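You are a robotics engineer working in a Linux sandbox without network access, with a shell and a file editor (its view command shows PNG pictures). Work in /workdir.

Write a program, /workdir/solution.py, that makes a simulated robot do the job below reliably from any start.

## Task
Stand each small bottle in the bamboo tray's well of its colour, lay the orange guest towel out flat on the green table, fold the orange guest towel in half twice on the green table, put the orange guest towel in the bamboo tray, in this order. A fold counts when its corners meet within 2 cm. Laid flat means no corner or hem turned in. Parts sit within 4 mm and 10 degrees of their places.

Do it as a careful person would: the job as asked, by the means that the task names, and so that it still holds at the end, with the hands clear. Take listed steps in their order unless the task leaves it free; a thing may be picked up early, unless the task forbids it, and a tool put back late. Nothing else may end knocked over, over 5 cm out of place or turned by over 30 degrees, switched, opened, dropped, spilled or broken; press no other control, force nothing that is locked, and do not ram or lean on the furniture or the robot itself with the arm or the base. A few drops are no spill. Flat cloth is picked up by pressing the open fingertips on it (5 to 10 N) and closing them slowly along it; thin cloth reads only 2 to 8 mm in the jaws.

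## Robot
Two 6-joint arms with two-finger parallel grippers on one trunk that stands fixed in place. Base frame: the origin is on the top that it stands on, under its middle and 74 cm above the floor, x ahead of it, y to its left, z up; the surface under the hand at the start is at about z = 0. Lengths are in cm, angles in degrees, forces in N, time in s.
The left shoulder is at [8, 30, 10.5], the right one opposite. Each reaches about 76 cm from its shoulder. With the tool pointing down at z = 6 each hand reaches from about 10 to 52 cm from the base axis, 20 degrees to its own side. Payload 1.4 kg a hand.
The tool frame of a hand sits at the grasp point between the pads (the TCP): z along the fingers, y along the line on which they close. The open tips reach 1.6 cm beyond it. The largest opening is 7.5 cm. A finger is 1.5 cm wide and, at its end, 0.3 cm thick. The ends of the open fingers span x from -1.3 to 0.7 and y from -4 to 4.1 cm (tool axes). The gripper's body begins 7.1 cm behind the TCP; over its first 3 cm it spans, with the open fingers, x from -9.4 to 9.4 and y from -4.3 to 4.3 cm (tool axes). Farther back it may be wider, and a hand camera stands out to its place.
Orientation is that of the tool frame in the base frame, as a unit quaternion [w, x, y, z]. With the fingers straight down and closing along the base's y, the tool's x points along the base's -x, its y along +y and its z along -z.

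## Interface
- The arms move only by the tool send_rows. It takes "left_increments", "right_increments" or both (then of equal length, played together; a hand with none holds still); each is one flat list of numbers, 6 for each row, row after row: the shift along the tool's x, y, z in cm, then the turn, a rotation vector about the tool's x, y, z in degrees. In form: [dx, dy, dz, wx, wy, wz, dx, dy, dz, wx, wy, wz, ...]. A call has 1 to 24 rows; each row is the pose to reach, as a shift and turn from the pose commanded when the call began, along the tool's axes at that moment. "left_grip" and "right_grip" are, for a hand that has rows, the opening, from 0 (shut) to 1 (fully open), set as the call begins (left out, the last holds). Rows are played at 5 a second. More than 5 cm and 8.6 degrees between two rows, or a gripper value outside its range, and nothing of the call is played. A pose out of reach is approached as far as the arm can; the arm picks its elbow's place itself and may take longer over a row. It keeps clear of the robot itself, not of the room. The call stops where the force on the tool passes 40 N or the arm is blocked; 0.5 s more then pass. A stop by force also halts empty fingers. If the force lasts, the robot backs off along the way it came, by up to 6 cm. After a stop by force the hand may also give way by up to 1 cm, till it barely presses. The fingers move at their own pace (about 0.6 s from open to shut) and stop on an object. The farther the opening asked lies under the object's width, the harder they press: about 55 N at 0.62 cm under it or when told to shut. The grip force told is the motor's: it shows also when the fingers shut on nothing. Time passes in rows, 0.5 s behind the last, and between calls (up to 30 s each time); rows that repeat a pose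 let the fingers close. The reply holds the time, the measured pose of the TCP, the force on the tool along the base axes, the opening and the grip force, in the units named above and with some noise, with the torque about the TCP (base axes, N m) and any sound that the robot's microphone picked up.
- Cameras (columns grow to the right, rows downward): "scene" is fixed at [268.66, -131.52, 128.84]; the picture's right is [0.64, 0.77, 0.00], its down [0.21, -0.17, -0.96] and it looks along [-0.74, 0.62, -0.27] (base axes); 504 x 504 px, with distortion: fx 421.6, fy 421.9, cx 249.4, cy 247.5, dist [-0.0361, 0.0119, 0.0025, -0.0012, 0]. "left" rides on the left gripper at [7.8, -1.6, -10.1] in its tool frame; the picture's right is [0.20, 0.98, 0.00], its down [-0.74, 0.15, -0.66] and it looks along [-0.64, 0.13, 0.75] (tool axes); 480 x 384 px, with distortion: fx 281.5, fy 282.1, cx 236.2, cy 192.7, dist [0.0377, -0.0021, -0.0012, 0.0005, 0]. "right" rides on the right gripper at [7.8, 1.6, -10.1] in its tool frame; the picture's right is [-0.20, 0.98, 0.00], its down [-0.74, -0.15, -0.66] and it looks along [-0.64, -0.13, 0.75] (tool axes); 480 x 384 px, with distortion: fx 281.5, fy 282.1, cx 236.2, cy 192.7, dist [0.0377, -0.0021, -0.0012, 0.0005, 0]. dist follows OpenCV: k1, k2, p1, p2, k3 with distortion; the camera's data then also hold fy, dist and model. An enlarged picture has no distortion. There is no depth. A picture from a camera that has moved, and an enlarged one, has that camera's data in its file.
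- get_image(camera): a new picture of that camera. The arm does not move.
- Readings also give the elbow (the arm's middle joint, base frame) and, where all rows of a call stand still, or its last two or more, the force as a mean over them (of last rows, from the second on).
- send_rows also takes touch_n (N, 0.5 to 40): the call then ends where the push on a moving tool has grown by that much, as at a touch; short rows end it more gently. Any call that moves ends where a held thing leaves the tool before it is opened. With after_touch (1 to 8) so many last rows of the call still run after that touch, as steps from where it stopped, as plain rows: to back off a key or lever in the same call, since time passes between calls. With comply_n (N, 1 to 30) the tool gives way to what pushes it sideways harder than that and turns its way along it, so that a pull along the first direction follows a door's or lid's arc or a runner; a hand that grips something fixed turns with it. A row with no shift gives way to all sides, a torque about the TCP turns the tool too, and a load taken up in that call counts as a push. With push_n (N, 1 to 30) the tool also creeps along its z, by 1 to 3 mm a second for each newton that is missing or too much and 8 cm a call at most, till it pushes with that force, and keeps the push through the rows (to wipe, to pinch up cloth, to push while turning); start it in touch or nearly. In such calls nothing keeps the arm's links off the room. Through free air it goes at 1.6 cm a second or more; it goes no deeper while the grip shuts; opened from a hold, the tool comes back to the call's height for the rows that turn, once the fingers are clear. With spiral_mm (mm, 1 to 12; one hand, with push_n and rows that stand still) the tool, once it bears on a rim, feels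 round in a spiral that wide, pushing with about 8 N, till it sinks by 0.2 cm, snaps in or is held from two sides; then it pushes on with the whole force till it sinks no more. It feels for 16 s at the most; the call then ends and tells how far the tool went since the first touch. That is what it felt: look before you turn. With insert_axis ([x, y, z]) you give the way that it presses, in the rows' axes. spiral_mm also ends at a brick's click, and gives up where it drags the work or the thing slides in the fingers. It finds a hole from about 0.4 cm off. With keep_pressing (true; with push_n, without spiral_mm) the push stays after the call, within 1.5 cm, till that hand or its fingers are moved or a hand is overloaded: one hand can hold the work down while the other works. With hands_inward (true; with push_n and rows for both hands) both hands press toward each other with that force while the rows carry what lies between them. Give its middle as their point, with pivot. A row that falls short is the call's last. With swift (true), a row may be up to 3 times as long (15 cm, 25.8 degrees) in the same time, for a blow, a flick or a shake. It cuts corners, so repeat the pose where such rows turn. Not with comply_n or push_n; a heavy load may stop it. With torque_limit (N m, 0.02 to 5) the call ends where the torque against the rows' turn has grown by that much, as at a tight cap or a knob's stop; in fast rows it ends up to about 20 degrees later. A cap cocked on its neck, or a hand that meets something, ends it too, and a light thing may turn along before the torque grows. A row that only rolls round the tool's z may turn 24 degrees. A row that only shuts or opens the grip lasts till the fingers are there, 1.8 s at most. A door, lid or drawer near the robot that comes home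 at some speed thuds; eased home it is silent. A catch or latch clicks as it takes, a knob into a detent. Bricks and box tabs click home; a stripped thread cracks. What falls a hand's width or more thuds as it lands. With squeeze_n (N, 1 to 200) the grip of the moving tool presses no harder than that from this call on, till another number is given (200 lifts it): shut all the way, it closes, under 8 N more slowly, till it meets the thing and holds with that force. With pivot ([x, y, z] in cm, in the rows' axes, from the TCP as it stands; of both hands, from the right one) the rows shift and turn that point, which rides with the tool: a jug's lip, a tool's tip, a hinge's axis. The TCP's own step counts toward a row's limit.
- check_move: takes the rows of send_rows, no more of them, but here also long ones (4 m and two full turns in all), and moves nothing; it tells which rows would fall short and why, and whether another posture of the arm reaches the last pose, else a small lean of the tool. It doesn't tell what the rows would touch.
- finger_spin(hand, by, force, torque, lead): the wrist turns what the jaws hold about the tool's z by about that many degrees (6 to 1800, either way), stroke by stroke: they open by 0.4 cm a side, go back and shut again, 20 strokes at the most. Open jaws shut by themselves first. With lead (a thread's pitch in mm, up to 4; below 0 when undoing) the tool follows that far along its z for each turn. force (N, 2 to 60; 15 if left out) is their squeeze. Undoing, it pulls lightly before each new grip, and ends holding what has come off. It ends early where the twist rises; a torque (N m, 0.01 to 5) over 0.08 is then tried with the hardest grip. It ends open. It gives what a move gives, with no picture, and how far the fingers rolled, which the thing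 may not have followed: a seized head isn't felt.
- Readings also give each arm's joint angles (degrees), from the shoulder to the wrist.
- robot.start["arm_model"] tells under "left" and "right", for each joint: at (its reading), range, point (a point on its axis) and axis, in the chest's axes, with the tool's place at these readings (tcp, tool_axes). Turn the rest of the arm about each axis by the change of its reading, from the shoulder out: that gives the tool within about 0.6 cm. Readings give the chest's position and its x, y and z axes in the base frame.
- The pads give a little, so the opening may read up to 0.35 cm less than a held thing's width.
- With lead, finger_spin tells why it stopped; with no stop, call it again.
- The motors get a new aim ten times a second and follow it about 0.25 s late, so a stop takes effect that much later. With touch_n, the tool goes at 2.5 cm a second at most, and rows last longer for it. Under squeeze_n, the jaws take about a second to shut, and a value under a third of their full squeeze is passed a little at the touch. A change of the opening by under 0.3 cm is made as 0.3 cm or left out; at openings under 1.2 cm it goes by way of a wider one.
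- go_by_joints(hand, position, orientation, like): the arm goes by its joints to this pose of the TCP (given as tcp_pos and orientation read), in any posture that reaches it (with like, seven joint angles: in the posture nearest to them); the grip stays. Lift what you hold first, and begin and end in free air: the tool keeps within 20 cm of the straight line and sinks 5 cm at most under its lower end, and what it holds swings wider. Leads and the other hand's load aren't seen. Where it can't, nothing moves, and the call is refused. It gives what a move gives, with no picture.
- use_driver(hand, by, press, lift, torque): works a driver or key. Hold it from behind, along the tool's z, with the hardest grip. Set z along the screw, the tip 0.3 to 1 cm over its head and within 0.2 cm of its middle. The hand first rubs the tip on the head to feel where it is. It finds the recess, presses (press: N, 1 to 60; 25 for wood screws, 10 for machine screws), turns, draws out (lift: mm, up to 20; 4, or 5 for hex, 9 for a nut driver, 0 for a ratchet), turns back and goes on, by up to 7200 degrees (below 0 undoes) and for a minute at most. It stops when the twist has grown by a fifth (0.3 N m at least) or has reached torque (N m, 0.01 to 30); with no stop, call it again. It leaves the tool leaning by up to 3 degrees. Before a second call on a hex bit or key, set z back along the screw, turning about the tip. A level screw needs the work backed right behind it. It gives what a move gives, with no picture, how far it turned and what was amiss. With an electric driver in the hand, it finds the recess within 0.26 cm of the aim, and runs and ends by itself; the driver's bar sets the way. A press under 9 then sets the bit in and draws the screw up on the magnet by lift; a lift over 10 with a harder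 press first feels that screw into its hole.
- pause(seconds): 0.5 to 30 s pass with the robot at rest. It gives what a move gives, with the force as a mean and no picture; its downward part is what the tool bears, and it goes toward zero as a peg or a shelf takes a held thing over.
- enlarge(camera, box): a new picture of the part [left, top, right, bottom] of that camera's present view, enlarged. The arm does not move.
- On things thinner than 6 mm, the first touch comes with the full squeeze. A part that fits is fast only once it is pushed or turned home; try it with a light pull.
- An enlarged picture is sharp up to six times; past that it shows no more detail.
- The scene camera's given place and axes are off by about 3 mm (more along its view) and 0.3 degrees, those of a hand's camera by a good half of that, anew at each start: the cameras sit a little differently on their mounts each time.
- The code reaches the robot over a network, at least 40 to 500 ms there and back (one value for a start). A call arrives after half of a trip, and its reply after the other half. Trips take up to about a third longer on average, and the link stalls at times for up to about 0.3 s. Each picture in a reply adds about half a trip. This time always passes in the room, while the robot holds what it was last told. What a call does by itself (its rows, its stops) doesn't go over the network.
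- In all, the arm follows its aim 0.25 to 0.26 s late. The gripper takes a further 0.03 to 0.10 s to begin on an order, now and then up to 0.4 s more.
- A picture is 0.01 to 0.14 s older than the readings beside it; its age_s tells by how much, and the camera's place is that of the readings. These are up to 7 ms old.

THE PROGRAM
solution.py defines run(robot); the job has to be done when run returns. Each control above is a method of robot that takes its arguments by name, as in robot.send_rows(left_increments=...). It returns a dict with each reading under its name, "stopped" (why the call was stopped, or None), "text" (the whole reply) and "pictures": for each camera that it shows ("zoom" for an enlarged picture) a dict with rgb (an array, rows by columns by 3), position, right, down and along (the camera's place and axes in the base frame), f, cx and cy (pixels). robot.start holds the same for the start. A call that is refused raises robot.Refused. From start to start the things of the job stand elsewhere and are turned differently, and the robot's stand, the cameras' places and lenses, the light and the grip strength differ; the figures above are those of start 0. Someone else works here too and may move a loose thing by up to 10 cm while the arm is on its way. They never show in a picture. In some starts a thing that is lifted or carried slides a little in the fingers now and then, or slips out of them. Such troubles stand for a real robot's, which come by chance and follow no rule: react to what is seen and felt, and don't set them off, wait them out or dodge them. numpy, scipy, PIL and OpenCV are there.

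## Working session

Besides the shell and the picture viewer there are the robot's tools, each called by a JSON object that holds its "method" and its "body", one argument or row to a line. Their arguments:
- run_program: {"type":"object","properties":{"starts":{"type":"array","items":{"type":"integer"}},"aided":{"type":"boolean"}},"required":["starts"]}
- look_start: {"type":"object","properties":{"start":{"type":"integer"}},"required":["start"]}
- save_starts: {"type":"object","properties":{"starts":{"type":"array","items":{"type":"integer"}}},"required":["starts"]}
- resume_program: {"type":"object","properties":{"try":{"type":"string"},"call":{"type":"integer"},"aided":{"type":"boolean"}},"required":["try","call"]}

Start 0 reads:
clock: 0.0
left_tcp_pos: [39.85, 29.76, 12.85]
left_orientation: [0.002, -0.001, 1.0, -0.002]
left_wrist_force: [-1.7, 0.3, 0.1]
left_ft_torque: [-0.01, -0.04, 0.01]
left_width: 7.51
left_grip_force: 0.1
left_joint angles: [0.2, 24.8, 0.0, 73.4, 81.6, 89.8, 0.3]
left_elbow: [19.1, 29.89, 34.51]
right_tcp_pos: [39.85, -29.77, 13.08]
right_orientation: [0.002, 0.001, 1.0, 0.002]
right_wrist_force: [-0.4, 0.2, 0.3]
right_ft_torque: [0.01, -0.01, -0.02]
right_width: 7.51
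right_grip_force: 0.0
right_joint angles: [0.3, 24.9, 0.0, 72.7, 82.2, 89.8, 0.4]
right_elbow: [19.09, -29.9, 34.41]
chest position: [-0.01, 0.01, 10.49]
chest axes: [[1.0, 0.0, 0.0], [0.0, 1.0, 0.0], [0.0, 0.0, 1.0]]
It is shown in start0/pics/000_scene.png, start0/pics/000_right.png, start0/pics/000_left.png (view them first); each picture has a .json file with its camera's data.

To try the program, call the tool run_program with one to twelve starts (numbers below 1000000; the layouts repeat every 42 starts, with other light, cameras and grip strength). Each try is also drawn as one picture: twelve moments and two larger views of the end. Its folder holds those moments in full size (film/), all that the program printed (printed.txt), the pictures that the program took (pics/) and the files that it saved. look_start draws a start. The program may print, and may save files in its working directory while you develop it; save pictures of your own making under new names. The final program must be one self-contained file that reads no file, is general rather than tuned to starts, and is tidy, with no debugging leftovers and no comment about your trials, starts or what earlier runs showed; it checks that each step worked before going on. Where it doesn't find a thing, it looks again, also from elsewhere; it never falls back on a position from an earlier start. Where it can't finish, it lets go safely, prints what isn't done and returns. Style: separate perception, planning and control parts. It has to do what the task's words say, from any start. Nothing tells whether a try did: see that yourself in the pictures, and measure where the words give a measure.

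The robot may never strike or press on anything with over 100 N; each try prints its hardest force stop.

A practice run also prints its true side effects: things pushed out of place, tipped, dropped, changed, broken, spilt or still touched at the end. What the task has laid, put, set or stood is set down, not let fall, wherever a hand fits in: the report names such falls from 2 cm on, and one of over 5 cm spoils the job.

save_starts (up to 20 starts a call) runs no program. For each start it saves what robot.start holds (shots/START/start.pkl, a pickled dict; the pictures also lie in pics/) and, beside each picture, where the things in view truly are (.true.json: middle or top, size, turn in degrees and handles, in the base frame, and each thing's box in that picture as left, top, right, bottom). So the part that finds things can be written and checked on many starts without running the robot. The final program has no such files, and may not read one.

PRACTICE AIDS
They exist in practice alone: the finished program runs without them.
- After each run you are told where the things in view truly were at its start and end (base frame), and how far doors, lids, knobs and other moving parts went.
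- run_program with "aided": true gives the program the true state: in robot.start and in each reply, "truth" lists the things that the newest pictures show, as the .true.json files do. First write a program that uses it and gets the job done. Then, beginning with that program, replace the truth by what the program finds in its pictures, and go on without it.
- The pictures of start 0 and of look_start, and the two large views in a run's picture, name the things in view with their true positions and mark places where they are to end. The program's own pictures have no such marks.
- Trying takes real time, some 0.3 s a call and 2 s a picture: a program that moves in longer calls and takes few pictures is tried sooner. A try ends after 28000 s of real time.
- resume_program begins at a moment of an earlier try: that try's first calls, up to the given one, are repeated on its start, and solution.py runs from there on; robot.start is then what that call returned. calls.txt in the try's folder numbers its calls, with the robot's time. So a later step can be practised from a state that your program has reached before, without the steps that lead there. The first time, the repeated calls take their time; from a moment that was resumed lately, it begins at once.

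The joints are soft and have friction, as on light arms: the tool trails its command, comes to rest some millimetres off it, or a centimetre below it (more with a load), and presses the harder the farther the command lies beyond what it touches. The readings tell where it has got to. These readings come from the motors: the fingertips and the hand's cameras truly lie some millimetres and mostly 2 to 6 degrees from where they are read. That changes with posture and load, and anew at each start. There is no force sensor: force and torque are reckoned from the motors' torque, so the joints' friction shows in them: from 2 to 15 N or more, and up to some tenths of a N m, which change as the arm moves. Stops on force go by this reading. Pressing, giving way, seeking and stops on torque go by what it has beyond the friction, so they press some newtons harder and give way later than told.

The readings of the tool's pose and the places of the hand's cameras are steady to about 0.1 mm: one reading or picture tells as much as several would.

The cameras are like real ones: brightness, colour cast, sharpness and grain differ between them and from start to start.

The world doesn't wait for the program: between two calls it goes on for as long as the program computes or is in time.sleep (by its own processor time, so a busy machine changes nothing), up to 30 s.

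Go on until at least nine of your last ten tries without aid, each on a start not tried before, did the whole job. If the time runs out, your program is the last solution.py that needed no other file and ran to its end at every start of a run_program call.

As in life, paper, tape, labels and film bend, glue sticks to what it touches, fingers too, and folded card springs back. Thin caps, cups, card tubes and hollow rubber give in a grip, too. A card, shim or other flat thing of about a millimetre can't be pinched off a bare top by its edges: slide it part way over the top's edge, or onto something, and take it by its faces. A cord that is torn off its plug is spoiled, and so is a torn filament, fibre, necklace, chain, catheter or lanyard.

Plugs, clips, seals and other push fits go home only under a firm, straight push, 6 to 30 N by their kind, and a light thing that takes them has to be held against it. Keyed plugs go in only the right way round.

```bash
cd /workdir; ls -laR . | head -50; cat start0/pics/*.json; nproc; free -g; python3 -V; pip list 2>/dev/null
```

```text
.:
total 16
drwxr-xr-x  4 agent agent 4096 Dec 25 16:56 .
drwxr-xr-x 22 root  root  4096 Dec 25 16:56 ..
drwxr-xr-x  2 agent agent 4096 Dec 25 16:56 pics
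drwxr-xr-x  3 agent agent 4096 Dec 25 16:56 start0

./pics:
total 8
drwxr-xr-x 2 agent agent 4096 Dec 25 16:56 .
drwxr-xr-x 4 agent agent 4096 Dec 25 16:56 ..

./start0:
total 12
drwxr-xr-x 3 agent agent 4096 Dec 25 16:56 .
drwxr-xr-x 4 agent agent 4096 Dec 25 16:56 ..
drwxr-xr-x 2 agent agent 4096 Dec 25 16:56 pics

./start0/pics:
total 840
drwxr-xr-x 2 agent agent   4096 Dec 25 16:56 .
drwxr-xr-x 3 agent agent   4096 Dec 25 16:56 ..
-rw-r--r-- 1 agent agent    272 Jan  1  1970 000_left.json
-rw-r--r-- 1 agent agent 216338 Jan  1  1970 000_left.png
-rw-r--r-- 1 agent agent    275 Jan  1  1970 000_right.json
-rw-r--r-- 1 agent agent 227166 Jan  1  1970 000_right.png
-rw-r--r-- 1 agent agent    277 Jan  1  1970 000_scene.json
-rw-r--r-- 1 agent agent 392690 Jan  1  1970 000_scene.png
{"position": [32.02, 28.2, 22.8], "right": [-0.2042, 0.9789, -0.0036], "down": [0.7363, 0.156, 0.6584], "along": [0.6451, 0.1318, -0.7526], "f": 281.5, "cx": 236.2, "cy": 192.7, "fy": 282.1, "dist": [0.0377, -0.0021, -0.0012, 0.0005, 0], "model": "radial", "age_s": 0.102}{"position": [32.0, -28.14, 23.21], "right": [0.2043, 0.9789, 0.0042], "down": [0.7364, -0.1565, 0.6582], "along": [0.6449, -0.1314, -0.7528], "f": 281.5, "cx": 236.2, "cy": 192.7, "fy": 282.1, "dist": [0.0377, -0.0021, -0.0012, 0.0005, 0], "model": "radial", "age_s": 0.096}{"position": [268.66, -131.52, 128.84], "right": [0.6408, 0.7677, 0.0], "down": [0.2075, -0.1732, -0.9628], "along": [-0.7392, 0.6169, -0.2703], "f": 421.6, "cx": 249.4, "cy": 247.5, "fy": 421.9, "dist": [-0.0361, 0.0119, 0.0025, -0.0012, 0], "model": "radial", "age_s": 0.103}2
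               total        used        free      shared  buff/cache   available
Mem:               3           0           3           0           0           3
Swap:              0           0           0
Python 3.13.15
```

View /workdir/start0/pics/000_scene.png

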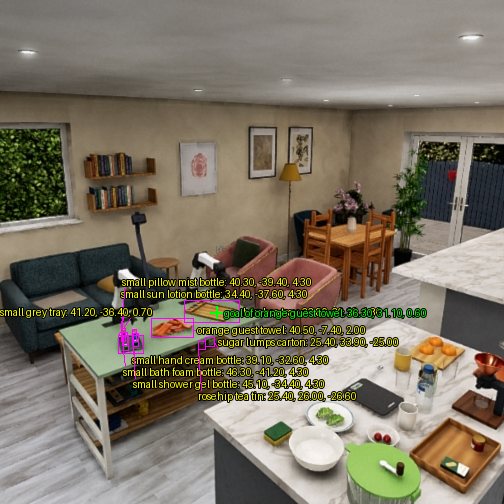

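View /workdir/start0/pics/000_right.png

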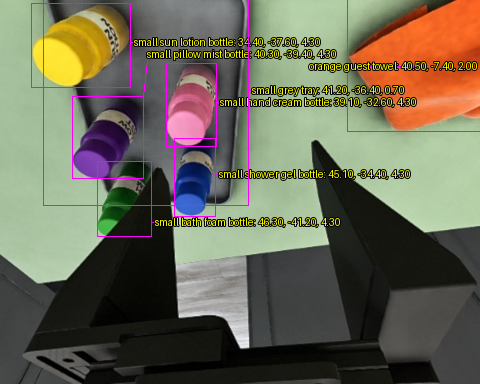

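View /workdir/start0/pics/000_left.png

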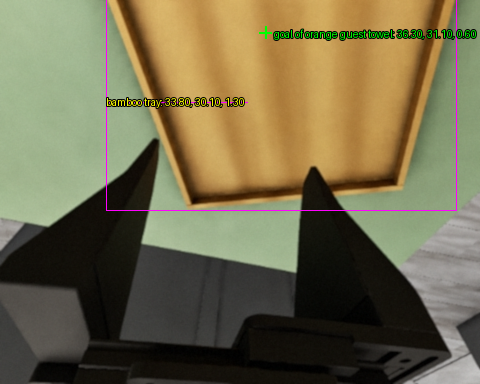

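{"method": "save_starts", "body": {
  "starts": [0,1,2,3,4,5,6,7,8,9,10,11,12,13,14,15,16,17,18,19]
}}

```text
shots/0: start.pkl, pics/000_scene.true.json, pics/000_right.true.json, pics/000_left.true.json
shots/1: start.pkl, pics/000_scene.true.json, pics/000_right.true.json, pics/000_left.true.json
shots/2: start.pkl, pics/000_scene.true.json, pics/000_right.true.json, pics/000_left.true.json
shots/3: start.pkl, pics/000_scene.true.json, pics/000_right.true.json, pics/000_left.true.json
shots/4: start.pkl, pics/000_scene.true.json, pics/000_right.true.json, pics/000_left.true.json
shots/5: start.pkl, pics/000_scene.true.json, pics/000_right.true.json, pics/000_left.true.json
shots/6: start.pkl, pics/000_scene.true.json, pics/000_right.true.json, pics/000_left.true.json
shots/7: start.pkl, pics/000_scene.true.json, pics/000_right.true.json, pics/000_left.true.json
shots/8: start.pkl, pics/000_scene.true.json, pics/000_right.true.json, pics/000_left.true.json
shots/9: start.pkl, pics/000_scene.true.json, pics/000_right.true.json, pics/000_left.true.json
shots/10: start.pkl, pics/000_scene.true.json, pics/000_right.true.json, pics/000_left.true.json
shots/11: start.pkl, pics/000_scene.true.json, pics/000_right.true.json, pics/000_left.true.json
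shots/12: start.pkl, pics/000_scene.true.json, pics/000_right.true.json, pics/000_left.true.json
shots/13: start.pkl, pics/000_scene.true.json, pics/000_right.true.json, pics/000_left.true.json
shots/14: start.pkl, pics/000_scene.true.json, pics/000_right.true.json, pics/000_left.true.json
shots/15: start.pkl, pics/000_scene.true.json, pics/000_right.true.json, pics/000_left.true.json
shots/16: start.pkl, pics/000_scene.true.json, pics/000_right.true.json, pics/000_left.true.json
shots/17: start.pkl, pics/000_scene.true.json, pics/000_right.true.json, pics/000_left.true.json
shots/18: start.pkl, pics/000_scene.true.json, pics/000_right.true.json, pics/000_left.true.json
shots/19: start.pkl, pics/000_scene.true.json, pics/000_right.true.json, pics/000_left.true.json
```

{"method": "look_start", "body": {
  "start": 1
}}

```text
clock: 0.0
left_tcp_pos: [39.85, 29.76, 12.8]
left_orientation: [0.002, -0.001, 1.0, -0.002]
left_wrist_force: [-0.9, 0.1, -0.5]
left_ft_torque: [0.02, 0.01, -0.02]
left_width: 7.5
left_grip_force: 0.0
left_joint angles: [0.2, 24.8, 0.0, 73.5, 81.5, 89.8, 0.4]
left_elbow: [19.09, 29.9, 34.5]
right_tcp_pos: [25.0, -48.6, 13.1]
right_orientation: [0.0, 0.003, 1.0, -0.003]
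right_wrist_force: [1.3, -0.2, 0.3]
right_ft_torque: [0.03, 0.01, -0.01]
right_width: 7.5
right_grip_force: 0.0
right_joint angles: [-38.3, 5.6, 0.0, 97.4, 76.7, 90.3, -38.0]
right_elbow: [9.59, -32.82, 36.8]
chest position: [0.01, -0.0, 10.51]
chest axes: [[1.0, 0.0, 0.0], [0.0, 1.0, 0.0], [0.0, 0.0, 1.0]]
pictures: runs/002_start1/pics/000_scene.png, runs/002_start1/pics/000_right.png, runs/002_start1/pics/000_left.png
```

```bash
cd /workdir; ls -R shots/0 runs; cat shots/0/pics/*.true.json; python3 -c "
import pickle
d=pickle.load(open('shots/0/start.pkl','rb'))
for k,v in d.items():
    if k=='pictures':
        for c,p in v.items(): print(c,{a:(b if a!='rgb' else b.shape) for a,b in p.items()})
    else: print(k,repr(v))
"; python3 -c "import numpy,scipy,cv2,PIL;print(numpy.__version__,scipy.__version__,cv2.__version__,PIL.__version__)"; python3 -c "import matplotlib"; python3 -c "import mujoco"
```

```text
runs:
002_start1

runs/002_start1:
pics

runs/002_start1/pics:
000_left.json
000_left.png
000_right.json
000_right.png
000_scene.json
000_scene.png

shots/0:
pics
start.pkl

shots/0/pics:
000_left.json
000_left.png
000_left.true.json
000_right.json
000_right.png
000_right.true.json
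000_scene.json
000_scene.png
000_scene.true.json
{"time_s": 0.0, "things": [{"name": "bamboo tray", "centre": [33.8, 30.1, 1.3], "size": [21.0, 33.6, 2.6], "yaw": 113.0, "tilt": 0, "foot_top_z": [0.0, 2.6], "box": [106, -6, 456, 210]}, {"name": "small hand cream bottle", "centre": [39.1, -32.6, 4.3], "size": [2.8, 2.8, 7.8], "yaw": 73.0, "tilt": 0, "foot_top_z": [0.4, 8.2]}, {"name": "small bath foam bottle", "centre": [46.3, -41.2, 4.3], "size": [2.8, 2.8, 7.8], "yaw": 73.0, "tilt": 0, "foot_top_z": [0.4, 8.2]}, {"name": "small shower gel bottle", "centre": [45.1, -34.4, 4.3], "size": [2.8, 2.8, 7.8], "yaw": 73.0, "tilt": 0, "foot_top_z": [0.4, 8.2]}, {"name": "small sun lotion bottle", "centre": [34.4, -37.6, 4.3], "size": [2.8, 2.8, 7.8], "yaw": 73.0, "tilt": 0, "foot_top_z": [0.4, 8.2]}, {"name": "small pillow mist bottle", "centre": [40.3, -39.4, 4.3], "size": [2.8, 2.8, 7.8], "yaw": 73.0, "tilt": 0, "foot_top_z": [0.4, 8.2]}, {"name": "orange guest towel", "centre": [40.5, -7.4, 2.0], "corners": [[41.4, 4.9, 1.0], [30.3, -14.5, 0.5], [39.6, -21.0, 0.7], [49.2, 0.9, 2.8]], "top_z": 6.8, "own_corners": [[37.7, -16.3, 0.3], [45.3, -4.3, 0.3], [49.2, 0.9, 2.8], [32.4, -15.0, 0.3]], "lies_open": 0.27}, {"name": "bamboo tray", "top": [36.3, 31.1, 0.6], "size": [19.8, 27.0], "yaw": 113.0}, {"name": "small grey tray", "centre": [41.2, -36.4, 0.7], "size": [13.0, 19.0, 1.4], "yaw": 73.0, "tilt": 0, "foot_top_z": [0.0, 1.4]}, {"name": "sugar lumps carton", "centre": [25.4, 33.9, -25.0], "size": [4.6, 4.6, 11.2], "yaw": 90.0, "tilt": 0, "foot_top_z": [-30.6, -19.4]}, {"name": "rosehip tea tin", "centre": [25.4, 26.0, -26.6], "size": [4.6, 4.6, 8.0], "yaw": 90.0, "tilt": 0, "foot_top_z": [-30.6, -22.6]}]}{"time_s": 0.0, "things": [{"name": "bamboo tray", "centre": [33.8, 30.1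, 1.3], "size": [21.0, 33.6, 2.6], "yaw": 113.0, "tilt": 0, "foot_top_z": [0.0, 2.6]}, {"name": "small hand cream bottle", "centre": [39.1, -32.6, 4.3], "size": [2.8, 2.8, 7.8], "yaw": 73.0, "tilt": 0, "foot_top_z": [0.4, 8.2], "box": [166, 63, 216, 146]}, {"name": "small bath foam bottle", "centre": [46.3, -41.2, 4.3], "size": [2.8, 2.8, 7.8], "yaw": 73.0, "tilt": 0, "foot_top_z": [0.4, 8.2], "box": [97, 161, 151, 236]}, {"name": "small shower gel bottle", "centre": [45.1, -34.4, 4.3], "size": [2.8, 2.8, 7.8], "yaw": 73.0, "tilt": 0, "foot_top_z": [0.4, 8.2], "box": [174, 138, 215, 216]}, {"name": "small sun lotion bottle", "centre": [34.4, -37.6, 4.3], "size": [2.8, 2.8, 7.8], "yaw": 73.0, "tilt": 0, "foot_top_z": [0.4, 8.2], "box": [31, 3, 130, 87]}, {"name": "small pillow mist bottle", "centre": [40.3, -39.4, 4.3], "size": [2.8, 2.8, 7.8], "yaw": 73.0, "tilt": 0, "foot_top_z": [0.4, 8.2], "box": [72, 96, 143, 178]}, {"name": "orange guest towel", "centre": [40.5, -7.4, 2.0], "corners": [[41.4, 4.9, 1.0], [30.3, -14.5, 0.5], [39.6, -21.0, 0.7], [49.2, 0.9, 2.8]], "top_z": 6.8, "own_corners": [[37.7, -16.3, 0.3], [45.3, -4.3, 0.3], [49.2, 0.9, 2.8], [32.4, -15.0, 0.3]], "lies_open": 0.27, "box": [347, -7, 485, 131]}, {"name": "bamboo tray", "top": [36.3, 31.1, 0.6], "size": [19.8, 27.0], "yaw": 113.0}, {"name": "small grey tray", "centre": [41.2, -36.4, 0.7], "size": [13.0, 19.0, 1.4], "yaw": 73.0, "tilt": 0, "foot_top_z": [0.0, 1.4], "box": [43, -5, 248, 205]}, {"name": "sugar lumps carton", "centre": [25.4, 33.9, -25.0], "size": [4.6, 4.6, 11.2], "yaw": 90.0, "tilt": 0, "foot_top_z": [-30.6, -19.4]}, {"name": "rosehip tea tin", "centre": [25.4, 26.0, -26.6], "size": [4.6, 4.6, 8.0], "yaw": 90.0, "tilt": 0, "foot_top_z": [-30.6, -22.6]}]}{"time_s": 0.0, "things": [{"name":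 "bamboo tray", "centre": [33.8, 30.1, 1.3], "size": [21.0, 33.6, 2.6], "yaw": 113.0, "tilt": 0, "foot_top_z": [0.0, 2.6], "box": [184, 300, 239, 322]}, {"name": "small hand cream bottle", "centre": [39.1, -32.6, 4.3], "size": [2.8, 2.8, 7.8], "yaw": 73.0, "tilt": 0, "foot_top_z": [0.4, 8.2], "box": [132, 329, 136, 341]}, {"name": "small bath foam bottle", "centre": [46.3, -41.2, 4.3], "size": [2.8, 2.8, 7.8], "yaw": 73.0, "tilt": 0, "foot_top_z": [0.4, 8.2], "box": [123, 336, 128, 350]}, {"name": "small shower gel bottle", "centre": [45.1, -34.4, 4.3], "size": [2.8, 2.8, 7.8], "yaw": 73.0, "tilt": 0, "foot_top_z": [0.4, 8.2], "box": [133, 333, 138, 346]}, {"name": "small sun lotion bottle", "centre": [34.4, -37.6, 4.3], "size": [2.8, 2.8, 7.8], "yaw": 73.0, "tilt": 0, "foot_top_z": [0.4, 8.2], "box": [121, 328, 125, 341]}, {"name": "small pillow mist bottle", "centre": [40.3, -39.4, 4.3], "size": [2.8, 2.8, 7.8], "yaw": 73.0, "tilt": 0, "foot_top_z": [0.4, 8.2], "box": [122, 332, 127, 345]}, {"name": "orange guest towel", "centre": [40.5, -7.4, 2.0], "corners": [[41.4, 4.9, 1.0], [30.3, -14.5, 0.5], [39.6, -21.0, 0.7], [49.2, 0.9, 2.8]], "top_z": 6.8, "own_corners": [[37.7, -16.3, 0.3], [45.3, -4.3, 0.3], [49.2, 0.9, 2.8], [32.4, -15.0, 0.3]], "lies_open": 0.27, "box": [151, 318, 193, 337]}, {"name": "bamboo tray", "top": [36.3, 31.1, 0.6], "size": [19.8, 27.0], "yaw": 113.0}, {"name": "small grey tray", "centre": [41.2, -36.4, 0.7], "size": [13.0, 19.0, 1.4], "yaw": 73.0, "tilt": 0, "foot_top_z": [0.0, 1.4], "box": [118, 335, 143, 353]}, {"name": "sugar lumps carton", "centre": [25.4, 33.9, -25.0], "size": [4.6, 4.6, 11.2], "yaw": 90.0, "tilt": 0, "foot_top_z": [-30.6, -19.4], "box": [205, 337, 214, 346]}, {"name": "rosehip tea tin", "centre": [25.4, 26.0, -26.6], "size":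 [4.6, 4.6, 8.0], "yaw": 90.0, "tilt": 0, "foot_top_z": [-30.6, -22.6], "box": [198, 341, 205, 349]}]}stopped None
text 'clock: 0.0\nleft_tcp_pos: [39.85, 29.76, 12.85]\nleft_orientation: [0.002, -0.001, 1.0, -0.002]\nleft_wrist_force: [-1.7, 0.3, 0.1]\nleft_ft_torque: [-0.01, -0.04, 0.01]\nleft_width: 7.51\nleft_grip_force: 0.1\nleft_joint angles: [0.2, 24.8, 0.0, 73.4, 81.6, 89.8, 0.3]\nleft_elbow: [19.1, 29.89, 34.51]\nright_tcp_pos: [39.85, -29.77, 13.08]\nright_orientation: [0.002, 0.001, 1.0, 0.002]\nright_wrist_force: [-0.4, 0.2, 0.3]\nright_ft_torque: [0.01, -0.01, -0.02]\nright_width: 7.51\nright_grip_force: 0.0\nright_joint angles: [0.3, 24.9, 0.0, 72.7, 82.2, 89.8, 0.4]\nright_elbow: [19.09, -29.9, 34.41]\nchest position: [-0.01, 0.01, 10.49]\nchest axes: [[1.0, 0.0, 0.0], [0.0, 1.0, 0.0], [0.0, 0.0, 1.0]]'
clock 0.0
left_tcp_pos [39.85, 29.76, 12.85]
left_orientation [0.002, -0.001, 1.0, -0.002]
left_wrist_force [-1.7, 0.3, 0.1]
left_ft_torque [-0.01, -0.04, 0.01]
left_width 7.51
left_grip_force 0.1
left_joint angles [0.2, 24.8, 0.0, 73.4, 81.6, 89.8, 0.3]
left_elbow [19.1, 29.89, 34.51]
right_tcp_pos [39.85, -29.77, 13.08]
right_orientation [0.002, 0.001, 1.0, 0.002]
right_wrist_force [-0.4, 0.2, 0.3]
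right_ft_torque [0.01, -0.01, -0.02]
right_width 7.51
right_grip_force 0.0
right_joint angles [0.3, 24.9, 0.0, 72.7, 82.2, 89.8, 0.4]
right_elbow [19.09, -29.9, 34.41]
chest position [-0.01, 0.01, 10.49]
chest axes [[1.0, 0.0, 0.0], [0.0, 1.0, 0.0], [0.0, 0.0, 1.0]]
scene {'position': array([ 268.66, -131.52,  128.84]), 'right': array([0.6408, 0.7677, 0.    ]), 'down': array([ 0.2075, -0.1732, -0.9628]), 'along': array([-0.7392,  0.6169, -0.2703]), 'f': 421.6, 'cx': 249.4, 'cy': 247.5, 'fy': 421.9, 'dist': array([-0.0361,  0.0119,  0.0025, -0.0012,  0.    ]), 'model': 'radial', 'age_s': 0.103, 'rgb': (504, 504, 3)}
right {'position': array([ 32.  , -28.14,  23.21]), 'right': array([0.2043, 0.9789, 0.0042]), 'down': array([ 0.7364, -0.1565,  0.6582]), 'along': array([ 0.6449, -0.1314, -0.7528]), 'f': 281.5, 'cx': 236.2, 'cy': 192.7, 'fy': 282.1, 'dist': array([ 0.0377, -0.0021, -0.0012,  0.0005,  0.    ]), 'model': 'radial', 'age_s': 0.096, 'rgb': (384, 480, 3)}
left {'position': array([32.02, 28.2 , 22.8 ]), 'right': array([-0.2042,  0.9789, -0.0036]), 'down': array([0.7363, 0.156 , 0.6584]), 'along': array([ 0.6451,  0.1318, -0.7526]), 'f': 281.5, 'cx': 236.2, 'cy': 192.7, 'fy': 282.1, 'dist': array([ 0.0377, -0.0021, -0.0012,  0.0005,  0.    ]), 'model': 'radial', 'age_s': 0.102, 'rgb': (384, 480, 3)}
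arm_model {'left': {'at': [0.24, 24.83, 0.0, 73.38, 81.62, 89.8, 0.3], 'range': [[-148.0, 173.0], [-88.0, 118.0], [0.0, 0.0], [2.0, 175.0], [-88.0, 88.0], [2.0, 178.0], [-118.0, 118.0]], 'point': [[6.0, 30.0, -4.09], [8.0, 29.99, 0.0], [8.0, 29.99, 0.0], [19.09, 29.94, 23.96], [44.19, 29.84, 26.4], [48.16, 29.82, 19.01], [44.23, 29.83, 15.47]], 'axis': [[0.0, 0.0, -1.0], [0.0042, 1.0, 0.0], [0.0, 0.0, 0.0], [0.0042, 1.0, 0.0], [0.0042, 1.0, 0.0], [1.0, -0.0042, 0.003], [-0.003, 0.0036, 1.0]], 'slides': [False, False, False, False, False, False, False], 'tcp': [39.86, 29.77, 2.36], 'tool_axes': [[-1.0, -0.001, -0.003], [-0.001, 1.0, -0.0036], [0.003, -0.0036, -1.0]]}, 'right': {'at': [0.26, 24.93, 0.0, 72.74, 82.18, 89.8, 0.37], 'range': [[-148.0, 173.0], [-88.0, 118.0], [0.0, 0.0], [2.0, 175.0], [-88.0, 88.0], [2.0, 178.0], [-118.0, 118.0]], 'point': [[6.0, -30.0, -4.09], [8.0, -29.99, 0.0], [8.0, -29.99, 0.0], [19.13, -29.94, 23.94], [44.21, -29.83, 26.62], [48.18, -29.81, 19.23], [44.24, -29.82, 15.69]], 'axis': [[0.0, 0.0, 1.0], [-0.0045, 1.0, 0.0], [0.0, 0.0, 0.0], [-0.0045, 1.0, 0.0], [-0.0045, 1.0, 0.0], [-1.0, -0.0045, -0.0027], [0.0027, 0.0034, -1.0]], 'slides': [False, False, False, False, False, False, False], 'tcp': [39.87, -29.76, 2.58], 'tool_axes': [[-1.0, 0.002, -0.0027], [0.002, 1.0, 0.0035], [0.0027, 0.0034, -1.0]]}}
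2.3.5 1.16.1 4.12.0 12.3.0Traceback (most recent call last):
  File "<string>", line 1, in <module>
    import matplotlib
ModuleNotFoundError: No module named 'matplotlib'
```

{"method": "save_starts", "body": {
  "starts": [20,21,22,23,24,25,26,27,28,29,30,31,32,33,34,35,36,37,38,39]
}}

```text
shots/20: start.pkl, pics/000_scene.true.json, pics/000_right.true.json, pics/000_left.true.json
shots/21: start.pkl, pics/000_scene.true.json, pics/000_right.true.json, pics/000_left.true.json
shots/22: start.pkl, pics/000_scene.true.json, pics/000_right.true.json, pics/000_left.true.json
shots/23: start.pkl, pics/000_scene.true.json, pics/000_right.true.json, pics/000_left.true.json
shots/24: start.pkl, pics/000_scene.true.json, pics/000_right.true.json, pics/000_left.true.json
shots/25: start.pkl, pics/000_scene.true.json, pics/000_right.true.json, pics/000_left.true.json
shots/26: start.pkl, pics/000_scene.true.json, pics/000_right.true.json, pics/000_left.true.json
shots/27: start.pkl, pics/000_scene.true.json, pics/000_right.true.json, pics/000_left.true.json
shots/28: start.pkl, pics/000_scene.true.json, pics/000_right.true.json, pics/000_left.true.json
shots/29: start.pkl, pics/000_scene.true.json, pics/000_right.true.json, pics/000_left.true.json
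shots/30: start.pkl, pics/000_scene.true.json, pics/000_right.true.json, pics/000_left.true.json
shots/31: start.pkl, pics/000_scene.true.json, pics/000_right.true.json, pics/000_left.true.json
shots/32: start.pkl, pics/000_scene.true.json, pics/000_right.true.json, pics/000_left.true.json
shots/33: start.pkl, pics/000_scene.true.json, pics/000_right.true.json, pics/000_left.true.json
shots/34: start.pkl, pics/000_scene.true.json, pics/000_right.true.json, pics/000_left.true.json
shots/35: start.pkl, pics/000_scene.true.json, pics/000_right.true.json, pics/000_left.true.json
shots/36: start.pkl, pics/000_scene.true.json, pics/000_right.true.json, pics/000_left.true.json
shots/37: start.pkl, pics/000_scene.true.json, pics/000_right.true.json, pics/000_left.true.json
shots/38: start.pkl, pics/000_scene.true.json, pics/000_right.true.json, pics/000_left.true.json
shots/39: start.pkl, pics/000_scene.true.json, pics/000_right.true.json, pics/000_left.true.json
```

{"method": "save_starts", "body": {
  "starts": [40,41,42,43]
}}

```text
shots/40: start.pkl, pics/000_scene.true.json, pics/000_right.true.json, pics/000_left.true.json
shots/41: start.pkl, pics/000_scene.true.json, pics/000_right.true.json, pics/000_left.true.json
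shots/42: start.pkl, pics/000_scene.true.json, pics/000_right.true.json, pics/000_left.true.json
shots/43: start.pkl, pics/000_scene.true.json, pics/000_right.true.json, pics/000_left.true.json
```

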